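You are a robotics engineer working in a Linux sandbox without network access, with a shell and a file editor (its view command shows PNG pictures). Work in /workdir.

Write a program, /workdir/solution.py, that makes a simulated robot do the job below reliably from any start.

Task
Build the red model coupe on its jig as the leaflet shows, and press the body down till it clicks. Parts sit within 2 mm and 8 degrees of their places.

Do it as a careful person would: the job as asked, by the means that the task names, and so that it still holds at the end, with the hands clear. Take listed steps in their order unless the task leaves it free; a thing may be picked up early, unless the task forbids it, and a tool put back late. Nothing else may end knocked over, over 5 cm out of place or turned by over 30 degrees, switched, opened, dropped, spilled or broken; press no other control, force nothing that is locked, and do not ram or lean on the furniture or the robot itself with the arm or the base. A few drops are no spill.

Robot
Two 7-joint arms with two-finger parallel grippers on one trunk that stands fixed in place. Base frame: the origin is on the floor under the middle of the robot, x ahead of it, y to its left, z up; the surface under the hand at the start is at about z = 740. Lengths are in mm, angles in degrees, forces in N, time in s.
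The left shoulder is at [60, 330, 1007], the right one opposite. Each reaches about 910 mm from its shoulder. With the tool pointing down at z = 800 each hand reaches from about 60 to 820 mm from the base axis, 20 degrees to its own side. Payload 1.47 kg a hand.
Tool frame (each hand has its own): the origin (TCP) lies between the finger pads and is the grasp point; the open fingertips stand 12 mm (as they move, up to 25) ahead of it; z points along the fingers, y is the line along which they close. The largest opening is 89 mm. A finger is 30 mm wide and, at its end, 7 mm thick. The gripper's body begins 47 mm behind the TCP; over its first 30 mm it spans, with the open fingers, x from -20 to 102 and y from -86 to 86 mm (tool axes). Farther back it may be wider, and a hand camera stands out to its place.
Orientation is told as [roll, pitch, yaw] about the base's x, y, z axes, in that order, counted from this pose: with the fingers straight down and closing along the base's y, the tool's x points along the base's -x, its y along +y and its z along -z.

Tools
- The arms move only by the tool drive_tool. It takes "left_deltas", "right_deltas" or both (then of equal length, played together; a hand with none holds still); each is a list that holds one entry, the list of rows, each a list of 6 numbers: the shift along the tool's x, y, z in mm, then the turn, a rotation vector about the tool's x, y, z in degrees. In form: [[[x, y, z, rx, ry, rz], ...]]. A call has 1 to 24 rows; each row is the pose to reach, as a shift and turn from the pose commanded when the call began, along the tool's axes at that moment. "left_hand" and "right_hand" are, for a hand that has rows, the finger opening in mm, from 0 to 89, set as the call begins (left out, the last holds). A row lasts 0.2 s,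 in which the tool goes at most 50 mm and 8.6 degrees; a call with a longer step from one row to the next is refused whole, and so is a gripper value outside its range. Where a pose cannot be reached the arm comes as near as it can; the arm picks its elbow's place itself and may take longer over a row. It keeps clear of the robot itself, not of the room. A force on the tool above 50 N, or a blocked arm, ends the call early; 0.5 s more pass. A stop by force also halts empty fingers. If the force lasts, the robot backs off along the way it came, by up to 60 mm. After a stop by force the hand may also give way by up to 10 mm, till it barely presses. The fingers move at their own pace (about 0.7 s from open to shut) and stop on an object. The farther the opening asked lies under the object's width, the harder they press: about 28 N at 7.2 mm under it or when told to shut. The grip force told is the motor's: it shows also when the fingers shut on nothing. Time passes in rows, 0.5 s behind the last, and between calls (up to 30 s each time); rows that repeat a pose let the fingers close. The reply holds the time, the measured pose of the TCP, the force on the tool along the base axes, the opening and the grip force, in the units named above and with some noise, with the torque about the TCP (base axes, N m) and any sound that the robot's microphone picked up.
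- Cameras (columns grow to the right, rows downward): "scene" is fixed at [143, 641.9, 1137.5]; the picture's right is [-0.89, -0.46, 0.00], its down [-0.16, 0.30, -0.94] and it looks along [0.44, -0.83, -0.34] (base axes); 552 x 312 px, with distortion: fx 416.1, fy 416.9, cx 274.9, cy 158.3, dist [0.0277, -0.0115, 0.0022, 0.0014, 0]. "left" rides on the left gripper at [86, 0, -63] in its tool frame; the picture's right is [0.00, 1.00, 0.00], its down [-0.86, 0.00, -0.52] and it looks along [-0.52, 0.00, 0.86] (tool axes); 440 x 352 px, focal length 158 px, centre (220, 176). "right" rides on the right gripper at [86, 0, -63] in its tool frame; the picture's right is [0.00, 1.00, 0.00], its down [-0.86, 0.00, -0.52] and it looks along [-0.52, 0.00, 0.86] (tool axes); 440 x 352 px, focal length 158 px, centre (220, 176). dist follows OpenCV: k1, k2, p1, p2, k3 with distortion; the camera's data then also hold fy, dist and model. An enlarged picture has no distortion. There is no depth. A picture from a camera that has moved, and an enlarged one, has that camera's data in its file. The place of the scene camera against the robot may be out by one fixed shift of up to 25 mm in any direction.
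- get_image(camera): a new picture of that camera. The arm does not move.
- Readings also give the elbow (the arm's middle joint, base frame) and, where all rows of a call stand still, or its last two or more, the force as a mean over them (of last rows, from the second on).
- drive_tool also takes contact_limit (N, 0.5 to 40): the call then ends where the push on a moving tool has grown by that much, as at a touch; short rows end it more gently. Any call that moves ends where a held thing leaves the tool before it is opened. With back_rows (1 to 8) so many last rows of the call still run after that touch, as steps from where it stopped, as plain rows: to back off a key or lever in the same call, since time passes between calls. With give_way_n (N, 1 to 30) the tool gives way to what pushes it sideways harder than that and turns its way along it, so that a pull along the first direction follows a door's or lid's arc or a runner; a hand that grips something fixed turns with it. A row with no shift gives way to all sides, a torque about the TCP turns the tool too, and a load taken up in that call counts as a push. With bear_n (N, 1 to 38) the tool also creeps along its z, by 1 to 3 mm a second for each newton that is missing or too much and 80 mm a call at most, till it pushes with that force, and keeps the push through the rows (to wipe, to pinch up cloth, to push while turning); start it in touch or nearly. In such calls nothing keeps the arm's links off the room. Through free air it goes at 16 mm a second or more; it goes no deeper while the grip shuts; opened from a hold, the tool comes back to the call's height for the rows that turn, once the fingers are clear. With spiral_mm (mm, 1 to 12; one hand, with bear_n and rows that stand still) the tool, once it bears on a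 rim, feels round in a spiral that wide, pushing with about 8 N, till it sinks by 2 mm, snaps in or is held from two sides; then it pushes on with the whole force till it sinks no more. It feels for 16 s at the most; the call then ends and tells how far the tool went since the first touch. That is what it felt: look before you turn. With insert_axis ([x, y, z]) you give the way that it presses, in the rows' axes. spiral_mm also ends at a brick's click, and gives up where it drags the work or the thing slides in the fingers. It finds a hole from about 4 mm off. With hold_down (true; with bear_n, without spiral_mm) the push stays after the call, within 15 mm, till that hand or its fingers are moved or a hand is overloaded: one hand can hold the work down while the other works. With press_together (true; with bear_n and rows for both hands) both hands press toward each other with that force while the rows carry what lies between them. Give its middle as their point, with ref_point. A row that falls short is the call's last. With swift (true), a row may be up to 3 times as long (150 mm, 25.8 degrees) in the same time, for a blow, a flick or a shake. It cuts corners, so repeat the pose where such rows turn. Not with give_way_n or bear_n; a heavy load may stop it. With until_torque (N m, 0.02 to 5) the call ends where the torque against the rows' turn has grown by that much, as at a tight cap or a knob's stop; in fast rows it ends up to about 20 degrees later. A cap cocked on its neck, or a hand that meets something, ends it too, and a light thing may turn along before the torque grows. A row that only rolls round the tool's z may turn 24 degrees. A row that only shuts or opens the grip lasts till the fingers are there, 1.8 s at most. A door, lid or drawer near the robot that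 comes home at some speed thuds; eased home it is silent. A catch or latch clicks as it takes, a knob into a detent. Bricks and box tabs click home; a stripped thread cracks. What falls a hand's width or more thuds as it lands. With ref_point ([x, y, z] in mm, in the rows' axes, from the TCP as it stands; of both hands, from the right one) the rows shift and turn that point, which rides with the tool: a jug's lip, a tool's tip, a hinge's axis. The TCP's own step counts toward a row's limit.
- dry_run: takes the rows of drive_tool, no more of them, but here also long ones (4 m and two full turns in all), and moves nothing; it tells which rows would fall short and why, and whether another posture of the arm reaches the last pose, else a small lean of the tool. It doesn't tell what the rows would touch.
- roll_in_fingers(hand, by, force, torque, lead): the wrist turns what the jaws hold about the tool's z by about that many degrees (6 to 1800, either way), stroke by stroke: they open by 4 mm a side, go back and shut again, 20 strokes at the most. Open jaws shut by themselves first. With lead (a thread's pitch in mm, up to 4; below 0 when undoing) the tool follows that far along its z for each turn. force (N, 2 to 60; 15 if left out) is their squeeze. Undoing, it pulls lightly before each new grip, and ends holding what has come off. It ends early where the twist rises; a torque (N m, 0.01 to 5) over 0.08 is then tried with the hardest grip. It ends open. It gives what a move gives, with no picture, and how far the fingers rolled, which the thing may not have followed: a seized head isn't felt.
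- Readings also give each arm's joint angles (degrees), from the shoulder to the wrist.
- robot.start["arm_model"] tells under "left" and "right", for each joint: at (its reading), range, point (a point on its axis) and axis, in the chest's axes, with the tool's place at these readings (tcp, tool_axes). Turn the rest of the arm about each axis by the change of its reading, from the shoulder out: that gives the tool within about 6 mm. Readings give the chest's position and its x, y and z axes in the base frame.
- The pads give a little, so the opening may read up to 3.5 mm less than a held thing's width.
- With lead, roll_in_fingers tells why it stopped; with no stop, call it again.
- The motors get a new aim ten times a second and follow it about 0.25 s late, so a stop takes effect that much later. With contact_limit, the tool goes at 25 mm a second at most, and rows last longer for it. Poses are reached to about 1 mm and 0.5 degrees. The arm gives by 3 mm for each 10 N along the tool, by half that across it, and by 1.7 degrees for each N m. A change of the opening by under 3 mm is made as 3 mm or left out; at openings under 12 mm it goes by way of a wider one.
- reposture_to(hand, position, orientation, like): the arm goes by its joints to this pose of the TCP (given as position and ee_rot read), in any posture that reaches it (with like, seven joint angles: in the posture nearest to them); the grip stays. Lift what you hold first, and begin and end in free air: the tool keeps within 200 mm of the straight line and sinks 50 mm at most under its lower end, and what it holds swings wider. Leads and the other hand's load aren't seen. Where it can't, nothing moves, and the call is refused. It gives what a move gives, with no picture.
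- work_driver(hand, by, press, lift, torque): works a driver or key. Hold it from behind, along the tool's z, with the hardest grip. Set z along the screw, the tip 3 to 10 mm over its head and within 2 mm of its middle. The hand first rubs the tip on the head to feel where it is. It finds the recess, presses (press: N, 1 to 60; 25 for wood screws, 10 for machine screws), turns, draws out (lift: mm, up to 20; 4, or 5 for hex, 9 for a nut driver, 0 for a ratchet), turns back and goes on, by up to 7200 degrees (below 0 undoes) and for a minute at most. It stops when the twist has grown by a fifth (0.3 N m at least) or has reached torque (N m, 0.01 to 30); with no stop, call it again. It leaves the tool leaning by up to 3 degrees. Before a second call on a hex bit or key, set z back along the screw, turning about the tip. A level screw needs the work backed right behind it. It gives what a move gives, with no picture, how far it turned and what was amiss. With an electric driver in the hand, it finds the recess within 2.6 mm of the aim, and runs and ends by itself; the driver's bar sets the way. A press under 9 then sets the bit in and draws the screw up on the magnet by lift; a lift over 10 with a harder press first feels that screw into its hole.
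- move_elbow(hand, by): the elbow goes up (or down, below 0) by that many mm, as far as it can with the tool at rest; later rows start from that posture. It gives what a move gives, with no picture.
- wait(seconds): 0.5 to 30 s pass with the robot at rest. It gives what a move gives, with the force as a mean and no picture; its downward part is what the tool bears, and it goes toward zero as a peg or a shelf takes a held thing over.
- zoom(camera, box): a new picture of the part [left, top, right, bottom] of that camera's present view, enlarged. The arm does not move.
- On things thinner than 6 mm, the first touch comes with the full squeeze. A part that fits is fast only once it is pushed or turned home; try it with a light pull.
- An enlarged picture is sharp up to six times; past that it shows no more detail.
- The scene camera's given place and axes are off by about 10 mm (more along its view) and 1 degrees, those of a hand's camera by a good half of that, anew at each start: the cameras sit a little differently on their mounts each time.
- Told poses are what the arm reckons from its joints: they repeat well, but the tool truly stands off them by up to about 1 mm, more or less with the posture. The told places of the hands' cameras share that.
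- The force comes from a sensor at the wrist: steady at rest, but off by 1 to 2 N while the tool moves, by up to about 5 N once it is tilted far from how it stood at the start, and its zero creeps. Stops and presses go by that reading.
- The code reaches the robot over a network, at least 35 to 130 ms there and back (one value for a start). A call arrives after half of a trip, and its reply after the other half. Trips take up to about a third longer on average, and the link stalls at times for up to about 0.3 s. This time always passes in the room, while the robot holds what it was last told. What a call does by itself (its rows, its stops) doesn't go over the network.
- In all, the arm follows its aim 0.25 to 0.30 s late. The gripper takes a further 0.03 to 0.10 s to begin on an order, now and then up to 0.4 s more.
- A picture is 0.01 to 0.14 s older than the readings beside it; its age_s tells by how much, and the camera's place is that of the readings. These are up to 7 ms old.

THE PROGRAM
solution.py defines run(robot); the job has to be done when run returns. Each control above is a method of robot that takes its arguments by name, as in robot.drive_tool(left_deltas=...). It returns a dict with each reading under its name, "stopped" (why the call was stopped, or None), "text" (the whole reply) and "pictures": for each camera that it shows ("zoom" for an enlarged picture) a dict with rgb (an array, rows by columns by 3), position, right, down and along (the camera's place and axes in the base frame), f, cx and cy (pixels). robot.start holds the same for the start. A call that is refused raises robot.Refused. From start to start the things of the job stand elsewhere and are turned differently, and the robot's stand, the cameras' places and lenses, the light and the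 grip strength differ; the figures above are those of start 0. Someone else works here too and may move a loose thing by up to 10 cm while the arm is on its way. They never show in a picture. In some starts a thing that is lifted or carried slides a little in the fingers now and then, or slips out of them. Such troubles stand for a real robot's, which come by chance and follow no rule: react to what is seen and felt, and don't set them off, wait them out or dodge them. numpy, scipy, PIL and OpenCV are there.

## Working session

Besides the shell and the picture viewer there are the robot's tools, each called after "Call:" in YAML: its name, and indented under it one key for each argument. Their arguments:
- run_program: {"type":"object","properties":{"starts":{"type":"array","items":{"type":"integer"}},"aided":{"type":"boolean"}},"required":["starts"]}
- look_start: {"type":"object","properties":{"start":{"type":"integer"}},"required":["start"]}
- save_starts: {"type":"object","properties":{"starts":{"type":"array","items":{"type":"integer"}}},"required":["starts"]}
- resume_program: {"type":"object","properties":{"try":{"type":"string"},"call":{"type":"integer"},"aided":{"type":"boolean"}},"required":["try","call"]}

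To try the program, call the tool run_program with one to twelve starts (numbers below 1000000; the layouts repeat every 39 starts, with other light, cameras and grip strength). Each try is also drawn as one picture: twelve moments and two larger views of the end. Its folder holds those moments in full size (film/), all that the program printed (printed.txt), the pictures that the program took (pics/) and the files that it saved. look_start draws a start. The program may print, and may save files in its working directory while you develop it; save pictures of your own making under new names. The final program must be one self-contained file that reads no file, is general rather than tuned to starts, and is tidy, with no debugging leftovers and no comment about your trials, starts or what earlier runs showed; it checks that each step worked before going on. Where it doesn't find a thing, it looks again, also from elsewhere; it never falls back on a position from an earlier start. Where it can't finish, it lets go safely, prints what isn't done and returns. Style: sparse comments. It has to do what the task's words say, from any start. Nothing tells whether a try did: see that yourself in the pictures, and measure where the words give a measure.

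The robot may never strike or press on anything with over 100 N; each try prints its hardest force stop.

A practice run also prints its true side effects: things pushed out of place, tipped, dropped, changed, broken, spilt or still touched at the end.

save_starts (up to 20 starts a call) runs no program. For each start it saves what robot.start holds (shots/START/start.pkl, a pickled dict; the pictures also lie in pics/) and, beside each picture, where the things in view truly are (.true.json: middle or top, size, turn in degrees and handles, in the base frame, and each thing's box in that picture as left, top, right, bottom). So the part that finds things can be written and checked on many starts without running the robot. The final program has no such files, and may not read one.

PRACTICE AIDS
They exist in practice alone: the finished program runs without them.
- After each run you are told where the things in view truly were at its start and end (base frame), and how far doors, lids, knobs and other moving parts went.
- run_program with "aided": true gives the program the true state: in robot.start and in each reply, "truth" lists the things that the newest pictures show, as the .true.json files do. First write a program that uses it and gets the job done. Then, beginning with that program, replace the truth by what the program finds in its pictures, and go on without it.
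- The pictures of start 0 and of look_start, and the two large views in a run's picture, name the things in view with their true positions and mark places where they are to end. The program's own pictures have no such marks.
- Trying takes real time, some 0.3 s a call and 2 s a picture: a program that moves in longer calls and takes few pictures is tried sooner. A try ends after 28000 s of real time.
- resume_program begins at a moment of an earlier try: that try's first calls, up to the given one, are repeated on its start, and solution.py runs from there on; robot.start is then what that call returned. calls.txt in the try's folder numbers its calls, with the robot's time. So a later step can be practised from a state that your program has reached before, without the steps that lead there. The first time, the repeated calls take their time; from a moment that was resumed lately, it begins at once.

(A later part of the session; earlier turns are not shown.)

```bash
cd /workdir && ls src dev && wc -l src/*.py && cat dev/sv.py && cat dev/t22.py
```

```text
dev:
all4.sh
brief.py
build.py
cal0.py
cal1.py
calls.py
cams4.pkl
crop.py
e.py
ed.py
elb.py
lay0.pkl
lay1.pkl
lay10.pkl
lay11.pkl
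lay12.pkl
lay15.pkl
lay16.pkl
lay17.pkl
lay18.pkl
lay2.pkl
lay3.pkl
lay4.pkl
lay5.pkl
lay7.pkl
lay8.pkl
lg
m0.npy
m1.py
m2.py
m3.py
m4.py
m5.py
mfit.py
mkres.py
notes.py
ortho.py
replay.py
scene.py
shapefit.py
sheet.py
show.py
st1.py
st2.py
sv
sv.py
t1.py
t10.py
t2.py
t20.py
t21.py
t22.py
t23.py
t3.py
t4.py
t5.py
t6.py
t7.py
t8.py
t9.py
tr.py
trk.py
tubT.npy
v.png
v2.png
watch.py
x_base.py
x_creep.py
x_probe.py
x_rec.py
x_srv.py
x_state.py
x_survey.py
x_t.py

src:
a_geom.py
b_shapes.py
c_fit.py
d_arm.py
d_table.py
e_cal.py
f_kit.py
g_find.py
h_plan.py
i_bench.py
j_hands.py
k_build.py
   180 src/a_geom.py
   195 src/b_shapes.py
   265 src/c_fit.py
   197 src/d_arm.py
    91 src/d_table.py
   120 src/e_cal.py
   107 src/f_kit.py
   183 src/g_find.py
   138 src/h_plan.py
   139 src/i_bench.py
   174 src/j_hands.py
   257 src/k_build.py
  2046 total
"""sv.py RUN...: replays set-up and first survey; caches the overviews in /tmp/sv"""
from replay import *
import resource,os,time
mem=lambda:resource.getrusage(resource.RUSAGE_SELF).ru_maxrss//1024
m=[mem()]
import k_build,i_bench
from k_build import *
m.append(mem()); os.makedirs('/workdir/dev/sv',exist_ok=True)
for run in sys.argv[1:]:
    V=[]; o=i_bench.map_paints
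    def mp(v,jig):
        s=v.source; pk=lambda v:dict(rgb=v.rgb,f=v.focal,cx=v.centre[0]+.5,cy=v.centre[1]+.5,position=v.pose[:3,3],right=v.pose[:3,0],down=v.pose[:3,1],along=v.pose[:3,2])
        V.append((pk(v),pk(s),[p for _,p in s.blockers])); m.append(mem()); o(v,jig); m.append(mem())
    i_bench.map_paints=mp
    b=Builder(Replay(run)); b.set_up(); m.append(mem()); b.survey([s.kind for s in STEPS]); m.append(mem()); i_bench.map_paints=o
    pickle.dump((b.table.jig,V),open(f'/workdir/dev/sv/{run}.pkl','wb'))
    for s in STEPS[3],STEPS[6]: Plan(b.table,b.arms,b.table.loose(s.kind)[0],b.goal(s)); m.append(mem())
print(m)
from replay import *
from k_build import *
def load_sv(run):
    jig,L=pickle.load(open(f'/workdir/dev/sv/{run}.pkl','rb')); V=[]
    for a,b,f in L:
        v=View(a,np.eye(4)); v.source=View(b,np.eye(4)); v.source.blockers=[(FINGER,p) for p in f]; map_paints(v,jig); V.append(v)
    return jig,V
if __name__=='__main__':
    jig,V=load_sv('022_start11'); p=np.array([681,189,746.]); ims=[]
    for v in V:
        if v.shows(p[None],40)[0]:
            c=v.project(p).astype(int); w=np.s_[c[1]-55:c[1]+55,c[0]-55:c[0]+55]
            ims+=[cv2.resize(x,(220,220)) for x in (v.rgb[w],np.dstack([v.paints[2][w]*255]*3).astype('u1'),np.dstack([v.paints[-1][w]*255]*3).astype('u1'))]
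    sheet(ims,6)
    s,P=fit_at(SILENCER,SILENCER.stances[:1],p,V,jig); print(s,apply(P,SILENCER.shape.middle),edge_support(SILENCER.shape,V[2:],P),paint_support(SILENCER.shape,V[2:],P))
```

```bash
cd /workdir && cat src/a_geom.py src/b_shapes.py src/c_fit.py
```

```text
"""Builds the model coupe: finds each part by fitting its shape to the hand cameras' pictures, then fits it."""
import copy
import itertools
from collections import namedtuple
from contextlib import suppress
from functools import cached_property

import cv2
import numpy as np
from scipy.optimize import least_squares
from scipy.spatial import ConvexHull, cKDTree
from scipy.spatial.transform import Rotation

# ---------------------------------------------------------------- geometry (mm, degrees, 4 x 4 poses)

DEBUG = False  #DEV
inv = np.linalg.inv
norm = np.linalg.norm
UP = np.array([0.0, 0.0, 1.0])


def shift(x=0.0, y=0.0, z=0.0):
    pose = np.eye(4)
    pose[:3, 3] = x, y, z
    return pose


def twist(step):
    """The pose of a shift and a rotation vector."""
    pose = shift(*step[:3])
    pose[:3, :3] = cv2.Rodrigues(np.radians(np.asarray(step[3:6], float)))[0]
    return pose


def untwist(pose):
    return np.r_[pose[:3, 3], Rotation.from_matrix(pose[:3, :3]).as_rotvec(degrees=True)]


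def turn(x=0.0, y=0.0, z=0.0):
    return twist([0, 0, 0, x, y, z])


def nudge(pose, step):
    """The pose shifted along, and turned on the spot about, the outer axes."""
    moved = turn(*step[3:6]) @ pose
    moved[:3, 3] = pose[:3, 3] + step[:3]
    return moved


def close(pose, other, distance, degrees):
    step = untwist(inv(pose) @ other)
    return norm(step[:3]) < distance and norm(step[3:]) < degrees


def apply(pose, points):
    return np.asarray(points, float) @ pose[:3, :3].T + pose[:3, 3]


def unit(v):
    return v / np.maximum(norm(v, axis=-1, keepdims=True), 1e-9)


def angle(a, b):
    return float(np.degrees(np.arccos(np.clip(unit(a) @ unit(b), -1, 1))))


def heading(v):
    return np.degrees(np.arctan2(v[..., 1], v[..., 0]))


def box(x0, x1, y0, y1, z0, z1):
    return np.array(list(itertools.product((x0, x1), (y0, y1), (z0, z1))), float)


def both_sides(points):
    """The points with their mirror images across y = 0."""
    return np.vstack([points, np.multiply(points, [1, -1, 1])])


def lathe(axis, centre, profile, facets=24):
    """A round solid; the profile holds (place along the axis, radius) pairs."""
    a = np.arange(facets) * 2 * np.pi / facets
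    points = np.vstack([np.c_[np.full(facets, h), r * np.cos(a), r * np.sin(a)] for h, r in profile])
    return np.roll(points, "xyz".index(axis), axis=1) + centre


# The ranges of log(red / green), log(green / blue) and log brightness against the mat's
PAINTS = dict(black=((-0.1, 0.1), (-0.1, 0.12), (-9, 0.1)), steel=((-0.2, 0.2), (-0.1, 0.2), (-0.6, 9)),
              bronze=((-0.2, 0.17), (0.0, 0.45), (-0.7, 9)), red=((0.4, 9), (-0.4, 0.2), (-9, 9)),
              tan=((0.25, 0.6), (0.3, 1.0), (-9, 9)), yellow=((-0.05, 0.22), (0.48, 9), (-0.5, 9)), any=((-9, 9),) * 3)
MAT_TRAITS, WOOD_TRAITS = (-0.33, 0.15, 0.0), (0.12, 0.22, 0.4)


class Shape:
    """Convex solids as (corners, paint), and outlines drawn on them as (corners, normal), sampled for fitting."""

    def __init__(self, solids, outlines=(), step=1.2):
        self.solids = [np.asarray(corners, float) for corners, _ in solids]
        self.corners = np.vstack(self.solids + [corners for corners, _ in outlines])
        low, high = self.corners.min(0), self.corners.max(0)
        self.middle = (low + high) / 2
        self.radius = norm(self.corners - self.middle, axis=1).max()
        hulls = [ConvexHull(corners) for corners in self.solids]
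        planes = [np.unique(hull.equations.round(5), axis=0) for hull in hulls]
        self.planes = np.vstack(planes).astype(np.float32)
        self.first_plane = np.cumsum([0] + [len(p) for p in planes[:-1]])
        paints = [paint for _, paint in solids]
        self._sample_edges(hulls, paints, outlines, step)
        self._sample_skin(hulls, paints, 1.5 * step)
        self.cloud = np.vstack([self.points[self.sharp], self.skin[::2], self.points[~self.sharp][::3]])

    def _sample_edges(self, hulls, paints, outlines, step):
        edges, base = [], 0
        for hull, paint in zip(hulls, paints):
            normals = hull.equations[:, :3]
            for i, k in itertools.product(range(len(normals)), range(3)):
                j = hull.neighbors[i, k]
                if paint and i < j and normals[i] @ normals[j] < 0.99999:
                    a, b = np.delete(hull.simplices[i], k) + base
                    edges.append((a, b, normals[i], normals[j], normals[i] @ normals[j] < 0.6))
            base += len(hull.points)
        for corners, normal in outlines:
            n, normal = len(corners), unit(np.array(normal, float))
            edges += [(base + i, base + (i + 1) % n, normal, normal, True) for i in range(n if n > 2 else 1)]
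            base += n
        a, b, left, right, sharp = (np.array(column) for column in zip(*edges))
        length = norm(self.corners[b] - self.corners[a], axis=1)
        counts = np.floor(length / step + 0.5).astype(int)
        edge = np.repeat(np.arange(len(counts)), counts)
        share = np.concatenate([(np.arange(n) + 0.5) / n for n in counts])[:, None]
        points = self.corners[a[edge]] * (1 - share) + self.corners[b[edge]] * share
        probes = (left + right, left - right / 2, right - left / 2)
        bare = np.all([self.distance(points + 0.12 * probe[edge]) > 0.02 for probe in probes], axis=0)
        drawn = a[edge] >= sum(map(len, self.solids))
        bare |= drawn
        edge = edge[bare]
        self.ends, self.share = (a[edge], b[edge]), share[bare]  #DEV
        self.points = points[bare]
        self.lifted = self.points + 1.5 * left[edge] * drawn[bare, None]
        self.tangents = unit(self.corners[b[edge]] - self.corners[a[edge]])
        self.left, self.right, self.sharp = left[edge], right[edge], sharp[edge]

    def _sample_skin(self, hulls, paints, step):
        triangles = np.vstack([hull.points[hull.simplices] for hull in hulls])
        normals = np.vstack([hull.equations[:, :3] for hull in hulls])
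        paint = np.concatenate([[list(PAINTS).index(p or "any")] * len(hull.simplices) for hull, p in zip(hulls, paints)])
        area = np.cumsum(norm(np.cross(triangles[:, 1] - triangles[:, 0], triangles[:, 2] - triangles[:, 0]), axis=1)) / 2
        face = np.searchsorted(area, np.arange(0, area[-1], step ** 2))
        rng = np.random.default_rng(0)
        face = rng.permutation(face)
        points = np.einsum("nk,nkd->nd", rng.dirichlet([1, 1, 1], len(face)), triangles[face])
        bare = self.distance(points + 0.05 * normals[face]) > 0.02
        self.skin, self.normals, self.paint = points[bare], normals[face][bare], paint[face][bare]

    def distance(self, points):
        """How far the points lie outside, at least; below zero inside."""
        heights = np.asarray(points, np.float32) @ self.planes[:, :3].T + self.planes[:, 3]
        return np.maximum.reduceat(heights, self.first_plane, axis=1).min(1)

    def hides(self, points, eye, margin=-0.03):
        """Which of the points have this shape between them and the eye."""
        near = np.asarray(points, np.float32) @ self.planes[:, :3].T + self.planes[:, 3] - margin
        far = (self.planes[:, :3] @ eye + self.planes[:, 3] - margin).astype(np.float32)
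        cut = near / np.where(near == far, 1e-9, near - far)
        enters = np.maximum.reduceat(np.where(near > 0, np.where(far > 0, 2, cut), 0), self.first_plane, axis=1)
        leaves = np.minimum.reduceat(np.where((near <= 0) & (far > 0), cut, 1), self.first_plane, axis=1)
        return (enters < leaves).any(1)

    def edges_seen(self, eye, most=400):
        sight = unit(eye - self.points)
        a, b = (sight * self.left).sum(1), (sight * self.right).sum(1)
        seen = np.flatnonzero(np.where(self.sharp, np.maximum(a, b) > 0.12, a * b < 0))
        if len(seen) > most:
            seen = seen[np.linspace(0, len(seen) - 1, most).astype(int)]
        return seen[~self.hides(self.lifted[seen], eye)]

    def skin_seen(self, eye, most=200):
        facing = (unit(eye - self.skin) * self.normals).sum(1)
        seen = np.flatnonzero(facing > 0.15 + 0.8 * (np.arange(len(facing)) % 8) / 8)[:most]
        return seen[~self.hides(self.skin[seen], eye)]
from a_geom import *  #DEV

# ---------------------------------------------------------------- the kit's shapes (x forward, y left, z up)

SIDES = (1, -1)
TABLE_HEIGHT = 740.0
MAT_Z, TABLE_Z = -17.8, -27.8  # from the top of the floor pan
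BOARD_BOUNDS = np.array([[-294.1, -99.9], [295.9, 180.1]])
LEAFLET_HALF_WIDTH, LEAFLET_SLOPE = 212.0, 0.544


def beyond_board(points):
    """How far points, in the jig's frame, lie outside the board along its x and y."""
    return np.maximum(BOARD_BOUNDS[0] - points[..., :2], points[..., :2] - BOARD_BOUNDS[1])


def peg(x, y, z, height=5.7, radius=1.5):
    return lathe("z", (x, y, z), [(-0.3, radius), (0.61 * height, radius), (height, 0.3 * radius)], 12)


def across(section, y0, y1):
    """A section in x and z, drawn out along y."""
    return [(x, y, z) for x, z in section for y in (y0, y1)]


def loop(half):
    return np.vstack([half, np.multiply(half, [1, -1, 1])[::-1]])


def pan_shape():
    solids = [both_sides([(x, y, z) for x, y in ((-90, 27), (84.8, 27), (92.4, 20)) for z in (-1.6, 0)]),
              box(-32, 38, -34.75, 34.75, -1.9, 0), box(-32, 38, -39.4, 39.4, -3.15, -1.9),
              box(-33.2, -31.3, -12, 12, -0.5, 3.2), box(37.3, 39.2, -12, 12, -0.5, 3.2), peg(75, 0, 0, 8.6, 2.1)]
    solids += [peg(x, y, 0, 7, 1.7) for x, y in ((-82, 10), (-82, -4), (-66, 7), (-40, 0))]
    jaw = np.array([(1.75, -0.5), (1.75, 6.3), (3.95, 8.9), (4.9, 8.9), (4.9, -0.5)])
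    for side in SIDES:
        for x in (-51, 56):
            solids += [across(jaw * [way, 1] + [x, 0], 23.1 * side, 26.9 * side) for way in SIDES]
            solids.append(box(x - 2, x + 2, 23.1 * side, 26.9 * side, -0.5, 2.65))
        for x in (-19, 21):
            solids.append([(x + dx, y * side, z) for dx in (-6, 6) for y, z in ((32.9, -0.5), (32.9, 5), (34.7, 1.6), (34.7, -0.5))])
    return Shape([(solid, "black") for solid in solids] + [(box(-87, 87, -22, 22, MAT_Z, -1), None)])


def axle_shape():
    tyre = np.array([(28.5, 11.75), (29.9, 13), (37.1, 13), (38.5, 11.75)])
    solids = [(lathe("y", (0, 0, 0), tyre * [side, 1], 32), "black") for side in SIDES]
    solids.append((lathe("y", (0, 0, 0), [(-30, 1.5), (30, 1.5)], 12), "steel"))
    return Shape(solids, [(lathe("y", (0, 0, 0), [(38.5 * side, 8.85)]), (0, side, 0)) for side in SIDES])


def engine_shape():
    solids = [(box(-18, 18, -17.8, 17.8, 8.2, 14.9), "steel"), (box(6.2, 18.25, -11.8, 11.8, 0, 8.3), "steel"),
              (box(-18.4, -1.2, -11.8, 11.8, 0, 8.3), "steel"), (lathe("x", (0, 0, 11.1), [(17, 3.2), (19.6, 3.2)], 16), "black")]
    for side in SIDES:
        solids.append((box(-14.4, 15, 17 * side, 20.15 * side, 9.3, 14.1), "red"))
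        solids += [(peg(x, 10 * side, 14.9, 5.15, 1.4), "steel") for x in (-8.65, 9.4)]
    return Shape(solids, step=1.0)


def plenum_shape():
    ribs = [(box(-12.05, 12.05, y - 0.44, y + 0.44, 8, 9.1), "red") for y in (-2.4, 0, 2.4)]
    return Shape([(box(-15.05, 15.05, -5.55, 5.55, 0, 9), "steel")] + ribs, step=0.8)


def silencer_shape():
    pipes = [(lathe("x", (0, y, 4.85), [(-5, 1.5), (-7.45, 1.5)], 12), "steel") for y in (-17.5, -8.05, 8.05, 17.5)]
    straps = [([(-5.6, y * side, 12), (5.6, y * side, 12)], UP) for y in (12.7, 13.45) for side in SIDES]
    return Shape([(box(-5.6, 5.6, -21.05, 21.05, 0, 11.95), "bronze")] + pipes, straps, step=0.8)


def spare_shape():
    tyre = lathe("z", (0, 0, 0), [(0, 10.1), (1, 11), (7.2, 11), (8, 10.2)], 32)
    return Shape([(tyre, "black"), (lathe("z", (0, 0, 0), [(7, 7.05), (8.1, 7.05)]), "yellow")], step=0.8)


def tub_shape():
    wall = [(-33.95, 0), (-33.95, 19.95), (33.95, 9.8), (33.95, 0)]
    solids = [box(-33.95, 33.95, -32.25, 32.25, 0, 1.8), box(-33.95, -31.9, -32.25, 32.25, 0, 19.9),
              box(18.15, 33.95, -32.25, 32.25, 0, 9.75), box(-32.5, 19, -3.3, 3.3, 0.5, 6.25), peg(25.5, 13.9, 9.75), peg(25.5, -21.3, 9.75)]
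    solids += [across(wall, 30.6 * side, 32.25 * side) for side in SIDES]
    pockets = [(loop([(-20.2, 10.05, 1.9), (4.1, 10.05, 1.9)]) + [0, 16 * side, 0], UP) for side in SIDES]
    return Shape([(solid, "red") for solid in solids], pockets)


def seat_shape():
    base = both_sides([(x * end, y, z) for x, y in ((11.1, 9.67), (11.7, 9.07)) for end in SIDES for z in (0, 3.25)])
    cushion = both_sides([(x, y, z) for x, y in ((-9, 9.1), (10.05, 9.1), (11.5, 7.65)) for z in (3, 4.5)])
    bolster = np.vstack([box(-7, 9.8, 6.6, 9.4, 4.4, 4.4), box(-7, 8.35, 7.9, 8.5, 5.8, 5.8)])
    lean = shift(-10.43, 0, 3.45) @ turn(y=-16.9)
    back = both_sides([(x, y, z) for y, z in ((9.2, -0.5), (9.2, 16.8), (7.8, 18.2)) for x in (0, 2.95)])
    head = both_sides([(x, y, z) for y, z in ((6.4, 18), (6.4, 26.8), (4.75, 28.45)) for x in (0.75, 3.5)])
    flank = np.vstack([box(2.85, 2.85, 7.2, 9.2, 0, 17), box(5.3, 5.3, 7.95, 8.55, 0, 13.5)])
    solids = [base, cushion, apply(lean, back), apply(lean, head)]
    solids += [solid * [1, side, 1] for solid in (bolster, apply(lean, flank)) for side in SIDES]
    return Shape([(solid, "tan") for solid in solids], step=0.8)


def dashboard_shape():
    cowl = across([(-7.05, 8.7), (1.05, 8.7)], 8.25, 23.5) + across([(-7.5, 12.25), (-1.2, 12.25)], 8.7, 23.2)
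    wheel = apply(shift(-10.7, 16, 7.7) @ turn(y=4.7), lathe("x", (0, 0, 0), [(-0.3, 7.15), (0.3, 7.15)]))
    vents = [(loop([(-6.05, 2.17, 3.75), (-6.05, 2.17, 6.2)]) + [0, y, 0], (-1, 0, 0)) for y in (-23.7, -5.7, -0.2, 5.3)]
    return Shape([(box(-6.02, 6.02, -29, 29, 0, 8.8), "red"), (cowl, "red"), (wheel, "any")], vents, step=1.0)


def wing_shape():
    solids = [across([(-7.9, 10.7), (-7.9, 9.2), (7.3, 8.25), (7.3, 7.45), (0, 9.8)], -33.2, 33.2)]
    for side in SIDES:
        solids += [box(-8.8, 7.8, 33.1 * side, 34.08 * side, 4.1, 12.7), box(-5.73, 5.73, 11.65 * side, 20.3 * side, 0, 8.2)]
    return Shape([(solid, "black") for solid in solids], step=1.0)


def body_shape():
    # x; half width at the sill; half width and height at the waist and at the shoulder; height of the deck
    stations = [(-92.4, 32.2, 35.3, 15, 32.2, 26.1, 27.8), (-79.1, 34.9, 40.2, 16.8, 37.3, 29.3, 30),
                (-44, 39.5, 41.2, 16.5, 38.4, 30.1, 33), (-19.9, 38.5, 40.2, 15, 37.1, 29, 29),
                (10.9, 37.5, 38.8, 12, 35, 26, 27), (36.5, 37.8, 39.3, 16, 33.1, 27.3, 27.3),
                (57.9, 37.8, 39.6, 22.3, 33, 24, 24), (83.7, 31.2, 33.1, 9.7, 31.8, 17, 17), (94.5, 18.8, 21.5, 7, 21.5, 9.7, 11.1)]
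    ribs = [both_sides([(x, sill, 0), (x, waist, low), (x, shoulder, high), (x, 8, deck)])
            for x, sill, waist, low, shoulder, high, deck in stations]
    solids = [np.vstack(pair) for pair in zip(ribs, ribs[1:])]
    solids.append(both_sides([(-40, 29.1, 29.9), (-17.4, 25.3, 39.2), (12.6, 23.8, 39.1), (35, 27.5, 28.1), (-20, 35, 27),
                              (15, 34, 25), (-40, 30, 25), (37, 29, 22), (-15, 8, 40.6), (11, 8, 40.6)]))
< truncated lines 304-346 >
...the fingers swing on links."""
    return np.sqrt(55.0 ** 2 - (opening / 2 - 9.0) ** 2) - 30.05


def finger_poses(tool, opening):
    return [tool @ turn(z=way) @ shift(0, opening / 2, tip_reach(opening)) for way in (0, 180)]


def hand_boxes(narrow, wide):
    """The room that the hand takes between two openings, as ranges of x, |y| and z; the fingers come first."""
    tip, inner, outer = max(tip_reach(narrow), tip_reach(wide)), narrow / 2, wide / 2
    return np.vstack([[(-16.2, 16.2, inner, outer + 6.8, -50, tip - 2), (-14.3, 14.3, inner, outer + 6.8, -50, tip),
                       (-7.7, 7.7, inner, outer + 14, -50, tip - 7.4), (-16, 16, inner, outer + 28, -50, tip - 38)], PALM])


def hand_corners(narrow, wide):
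    return both_sides(np.vstack([box(*ranges) for ranges in hand_boxes(narrow, wide)]))


def room_around(tools, boxes, cloud):
    """For each pose of the tool, the distance from the boxes to the nearest point of the cloud."""
    room = np.full(len(tools), 99.0)
    for first in range(0, len(tools) * (len(cloud) > 0), 32):
        some = tools[first:first + 32]
        x, y, z = (np.float32(some[:, :3, i] @ cloud.T - (some[:, :3, i] * some[:, :3, 3]).sum(1)[:, None]) for i in range(3))
        y = abs(y)
        for x0, x1, y0, y1, z0, z1 in boxes.tolist():
            squares = (x - x.clip(x0, x1)) ** 2 + (y - y.clip(y0, y1)) ** 2 + (z - z.clip(z0, z1)) ** 2
            room[first:first + 32] = np.minimum(room[first:first + 32], np.sqrt(squares.min(1)))
    return room
from b_shapes import *  #DEV

# ---------------------------------------------------------------- fitting shapes to pictures


def sample(image, pixels):
    pixels = np.asarray(pixels, np.float32)
    flat = pixels.reshape(len(pixels), -1, 2)
    values = cv2.remap(image, flat, None, cv2.INTER_LINEAR, borderMode=cv2.BORDER_REPLICATE)
    return values.reshape(pixels.shape[:-1] + image.shape[2:])


def disc(width):
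    return cv2.getStructuringElement(cv2.MORPH_ELLIPSE, (width, width))


def greenish(tone):
    return (tone[..., 1] > tone[..., 0] + 0.1) & (tone[..., 1] > tone[..., 2] - 0.05)


class View:
    """A picture, its camera's pose, and the (shape, pose) pairs known to stand in the way."""

    def __init__(self, picture, mount):
        self.rgb = np.ascontiguousarray(picture["rgb"], np.uint8)
        self.focal = picture["f"]
        self.centre = np.array([picture["cx"], picture["cy"]]) - 0.5
        self.size = np.array(self.rgb.shape[1::-1])
        self.told = shift(*picture["position"])
        self.told[:3, :3] = Rotation.from_matrix(np.c_[picture["right"], picture["down"], picture["along"]]).as_matrix()
        self.pose = self.told @ mount
        self.tone = np.log(cv2.GaussianBlur(self.rgb.astype(np.float32), (0, 0), 0.8) + 20)
        self.blockers = []
        self.source = None  # the view that this one was redrawn from
        self.paints = None
        self.credit = np.ones((1, 1), np.float32)  # low where edges are the background's own

    @cached_property
    def plain(self):
        """The tones with the bright lines wiped off the green mat."""
        depth = apply(inv(self.pose), self.on_level(self.size / 2, TABLE_HEIGHT))[2]
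        opened = cv2.morphologyEx(self.tone, cv2.MORPH_OPEN, disc(2 * int(1.2 * self.focal / max(depth, 100) + 1.8) + 1))
        return np.where(greenish(opened)[..., None], opened, self.tone)

    @property
    def eye(self):
        return self.pose[:3, 3]

    def pixels(self, camera_points):
        return self.centre + self.focal * camera_points[..., :2] / np.maximum(camera_points[..., 2:], 1)

    def project(self, points):
        return self.pixels(apply(inv(self.pose), points))

    def rays(self, pixels):
        flat = (np.asarray(pixels, float) - self.centre) / self.focal
        return flat @ self.pose[:3, :2].T + self.pose[:3, 2]

    def on_level(self, pixels, z):
        rays = self.rays(pixels)
        return self.eye + rays * (z - self.eye[2]) / np.minimum(rays[..., 2:], -1e-3)

    def silhouette(self, solids, pose, grow=0):
        mask = np.zeros(self.rgb.shape[:2], np.uint8)
        for corners in solids:
            pixels = np.clip(self.project(apply(pose, corners)), -1e4, 1e4)
            cv2.fillConvexPoly(mask, cv2.convexHull(pixels.round().astype(np.int32)), 1)
        return cv2.dilate(mask, disc(2 * grow + 1)) > 0

    def shows(self, points, border=4):
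        pixels = self.project(points)
        seen = ((pixels > border) & (pixels < self.size - 1 - border)).all(1)
        if self.source:
            seen &= self.source.shows(points, 1)
        for shape, pose in self.blockers:
            if seen.any():
                local = inv(pose)
                ends, eye = apply(local, points[seen]), apply(local, self.eye)
                if norm(np.cross(unit(ends - eye), shape.middle - eye), axis=1).min() < shape.radius:
                    seen[seen] = ~shape.hides(ends, eye)
        return seen


class Edges:
    """The edges that a shape shows from a pose, each paired with the likeliest edge of the picture near it."""

    def __init__(self, shape, view, pose, reach, most=400):
        index = shape.edges_seen(apply(inv(pose), view.eye), most)
        self.expected = len(index)
        self.index = index[view.shows(apply(pose, shape.points[index]))]
        self.points = shape.points[self.index]
        self.view = view
        in_camera = inv(view.pose) @ pose
        pixels = view.pixels(apply(in_camera, self.points))
        along = view.pixels(apply(in_camera, self.points + shape.tangents[self.index])) - pixels
        self.scale = view.focal / max(apply(in_camera, shape.middle)[2], 40)
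        self.length = np.minimum(norm(along, axis=1) / self.scale, 1)
        along = unit(along)
        self.across = along[:, ::-1] * [1, -1]
        self.length *= self._loneliness(pixels.astype(np.float32))
        self.offset, self.strength = self._search(view.plain if reach > 1 else view.tone, pixels, along, max(int(reach * self.scale), 2) + 1)
        self.found = pixels + self.across * self.offset[:, None]

    def _loneliness(self, pixels):
        """Edges too close together to be told apart count for less."""
        x, y = (column[:, None] - column for column in pixels.T)
        near = x * x + y * y < 10
        in_line = abs(x * self.across[:, :1] + y * self.across[:, 1:]) < 0.7
        return ((near & in_line).sum(1) / near.sum(1)) ** 1.5

    def _search(self, tone, pixels, along, steps):
        if not len(pixels):
            return np.zeros(0), np.zeros(0)
        offsets = np.arange(-steps - 1, steps + 2)
        line = pixels[:, None] + self.across[:, None] * offsets[:, None]
        strip = sample(tone, line[:, :, None] + along[:, None, None] * np.array([-2.0, 0, 2.0])[:, None])
        mean = strip.mean(2)
        rise = norm(mean[:, 2:] - mean[:, :-2], axis=2) / 2
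        sideways = norm(strip[:, 1:-1, 2] - strip[:, 1:-1, 0], axis=2) / 4
        clean = np.maximum(rise - 1.5 * sideways - 0.006, 0)[:, 1:-1]
        before, here, after = rise[:, :-2], rise[:, 1:-1], rise[:, 2:]
        strength = clean / (clean + 0.04) * ((here >= before) & (here > after)) * sample(self.view.credit, line[:, 2:-2])
        best = (strength * np.exp(-(offsets[2:-2] / steps) ** 2)).argmax(1)
        at = np.arange(len(best)), best
        fine = (after[at] - before[at]) / np.maximum(2 * (2 * here[at] - before[at] - after[at]), 1e-6)
        return offsets[2:-2][best] + np.clip(fine, -0.5, 0.5), strength[at]

    def misses(self, pose):
        return ((self.view.project(apply(pose, self.points)) - self.found) * self.across).sum(1)

    def weights(self, misses, spread):
        return self.length * self.strength / (1 + (misses / spread) ** 2) ** 2


def adjust(layout, slack, reaches, start=None, most=400):
    """Finds the numbers for which layout(numbers), a list of (shape, view, pose), best covers the pictures' edges.

    slack is how far each number is thought to lie from zero; reaches are the search widths of the rounds."""
    slack = np.asarray(slack, float)
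    numbers = np.zeros(len(slack)) if start is None else np.array(start, float)
    for reach in reaches:
        items = layout(numbers)
        varied = [layout(numbers + step) for step in 0.01 * np.eye(len(slack))]
        terms = []
        for i, (shape, view, pose) in enumerate(items):
            edges = Edges(shape, view, pose, reach, most)
            misses = edges.misses(pose)
            slopes = np.array([edges.misses(other[i][2]) - misses for other in varied]).T / 0.01
            terms.append((edges, misses, slopes))
        change = np.zeros(len(slack))
        for share in (0.9, 0.6, 0.4, 0.3):
            matrix, vector = np.diag(slack ** -2.0), -numbers / slack ** 2
            for edges, misses, slopes in terms:
                spread = max(share * reach * edges.scale, 1.0)
                weighted = slopes.T * edges.weights(misses + slopes @ change, spread) / (1 + 0.3 * spread ** 2)
                matrix, vector = matrix + weighted @ slopes, vector - weighted @ misses
            change = np.linalg.solve(matrix, vector)
        numbers = numbers + change
    return numbers


def refine(shape, views, pose, reaches=(3, 2, 1.2, 0.7, 0.5), slack=(5, 5, 5, 10, 10, 10), most=400, axes=np.eye(4)):
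    """The pose nearby that fits best; the slack is along and about the given axes, set in the shape's middle."""
    pivot = axes.copy()
    pivot[:3, 3] = apply(pose, shape.middle)
    rest = inv(pivot) @ pose

    def layout(step):
        moved = pivot @ twist(step) @ rest
        return [(shape, view, moved) for view in views]
    return pivot @ twist(adjust(layout, slack, reaches, most=most)) @ rest


def edge_tally(shape, views, pose):
    """How much of the shape's visible outline lies on edges of the pictures, and how much there is of it."""
    got = due = 0.0
    for view in views:
        edges = Edges(shape, view, pose, 0.6, 900)
        got += edges.weights(edges.offset, max(0.6 * edges.scale, 2.0)).sum()
        due += max(edges.length.sum(), 0.15 * edges.expected)
    return got, max(due, 1)


def edge_support(shape, views, pose):
    return np.divide(*edge_tally(shape, views, pose))


def edge_gain(shape, views, pose):
    """Like the support, but of two poses that fit, the one that explains more edges wins."""
    return np.dot(edge_tally(shape, views, pose), (1, -0.35))


class Evidence:
    """Blurred maps of a picture's edges by direction, laid level around a point: for trying many poses fast."""

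    DIRECTIONS = 12

    def __init__(self, view, point, radius, grain):
        self.view, self.grain = view, grain
        self.width = int(2.6 * radius / grain) + 8
        self.corner = point - np.array([1, 1, 0]) * grain * self.width / 2
        line = np.arange(self.width) * grain
        pixels = view.project(self.corner + np.dstack(np.meshgrid(line, line, 0)))
        blur = 0.4 * grain * view.focal / max(apply(inv(view.pose), point)[2], 40)
        tone = sample(view.plain if blur < 0.6 else cv2.GaussianBlur(view.plain, (0, 0), blur), pixels)
        dx, dy = cv2.Sobel(tone, -1, 1, 0) / 8, cv2.Sobel(tone, -1, 0, 1) / 8
        xx, yy, xy = (dx * dx).sum(2), (dy * dy).sum(2), (dx * dy).sum(2)
        rise = np.maximum(np.sqrt(xx + yy) - 0.012, 0)
        strength, direction = rise / (rise + 0.05) * sample(view.credit, pixels), np.arctan2(2 * xy, xx - yy)
        layers = [cv2.dilate(strength * np.exp(4 * np.cos(direction - 2 * np.pi * k / self.DIRECTIONS) - 4), np.ones((3, 3)))
                  for k in range(self.DIRECTIONS)]
        self.edges = np.array([cv2.GaussianBlur(layer, (0, 0), 1.0) for layer in layers])
        self.edges[:, ((pixels < 0) | (pixels > view.size - 1)).any(2)] = 0.15
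        self.paints = None if view.paints is None else np.array([sample(layer, pixels) for layer in view.paints])

    def cells(self, points):
        eye = self.view.eye
        level = eye + (points - eye) * (eye[2] - self.corner[2]) / np.maximum(eye[2] - points[..., 2:], 1)
        return (level - self.corner)[..., :2] / self.grain

    def _sums(self, maps, layer, points, moves):
        seen = self.view.shows(points, -np.inf)
        cells = self.cells(points[seen]).round().astype(int)
        flat = (layer[seen] * self.width + cells[:, 1]) * self.width + cells[:, 0]
        return maps.take(flat[:, None] + moves, mode="clip").sum(0), max(seen.sum(), 0.3 * len(seen))

    def tally(self, shape, pose, shifts):
        """For each shift of the pose, the evidence found; and the most there could be."""
        middle = apply(pose, shape.middle)
        moves = (self.cells(middle + shifts) - self.cells(middle)).round().astype(int) @ [1, self.width]
        index = shape.edges_seen(apply(inv(pose), self.view.eye), 130)
        points = apply(pose, shape.points[index])
        along = self.cells(points + shape.tangents[index] @ pose[:3, :3].T) - self.cells(points)
        layer = (np.arctan2(along[:, 0], -along[:, 1]) * self.DIRECTIONS / np.pi).round().astype(int) % self.DIRECTIONS
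        got, due = self._sums(self.edges, layer, points, moves)
        if self.paints is None:
            return got, due
        index = shape.skin_seen(apply(inv(pose), self.view.eye), 70)
        painted, skin = self._sums(self.paints, shape.paint[index], apply(pose, shape.skin[index]), moves)
        return got * (0.3 + 0.7 * painted / max(skin, 1)), due


def lattice(half, step, heights=(0.0,)):
    line = np.arange(-(half // step), half // step + 1) * step
    return np.array(list(itertools.product(line, line, heights)))


def search(shape, views, poses, shifts, grain=0.7, keep=4, lifts=None):
    """The few best of all the poses at all the shifts, best first; lifts(pose) adds a height to each shift."""
    middles = np.array([apply(pose, shape.middle) for pose in poses])
    radius = shape.radius + norm(shifts, axis=1).max() + norm(middles - middles.mean(0), axis=1).max()
    maps = [Evidence(view, middles.mean(0), radius, grain) for view in views]
    found = []
    for pose in poses:
        moves = shifts + np.outer(lifts(pose), UP) if lifts else shifts
        got, due = (sum(column) for column in zip(*(evidence.tally(shape, pose, moves) for evidence in maps)))
        found.append((got.max() / max(due, 1), shift(*moves[got.argmax()]) @ pose))
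    return [pose for _, pose in sorted(found, key=lambda pair: -pair[0])[:keep]]


def best_fit(shape, views, poses, shifts, slack, axes=np.eye(4), expected=None):
    """The pose that fits close views best, from the expected one and the best of a search."""
    guesses = [poses[0] if expected is None else expected] + search(shape, views, poses, shifts, max(shape.radius / 130, 0.25), 3)
    fits = [refine(shape, views, pose, (1.0, 0.6, 0.4, 0.3), slack, 300, axes) for pose in guesses]
    return fits[np.argmax([edge_support(shape, views, pose) + 0.03 * (pose is fits[0]) for pose in fits])]
```

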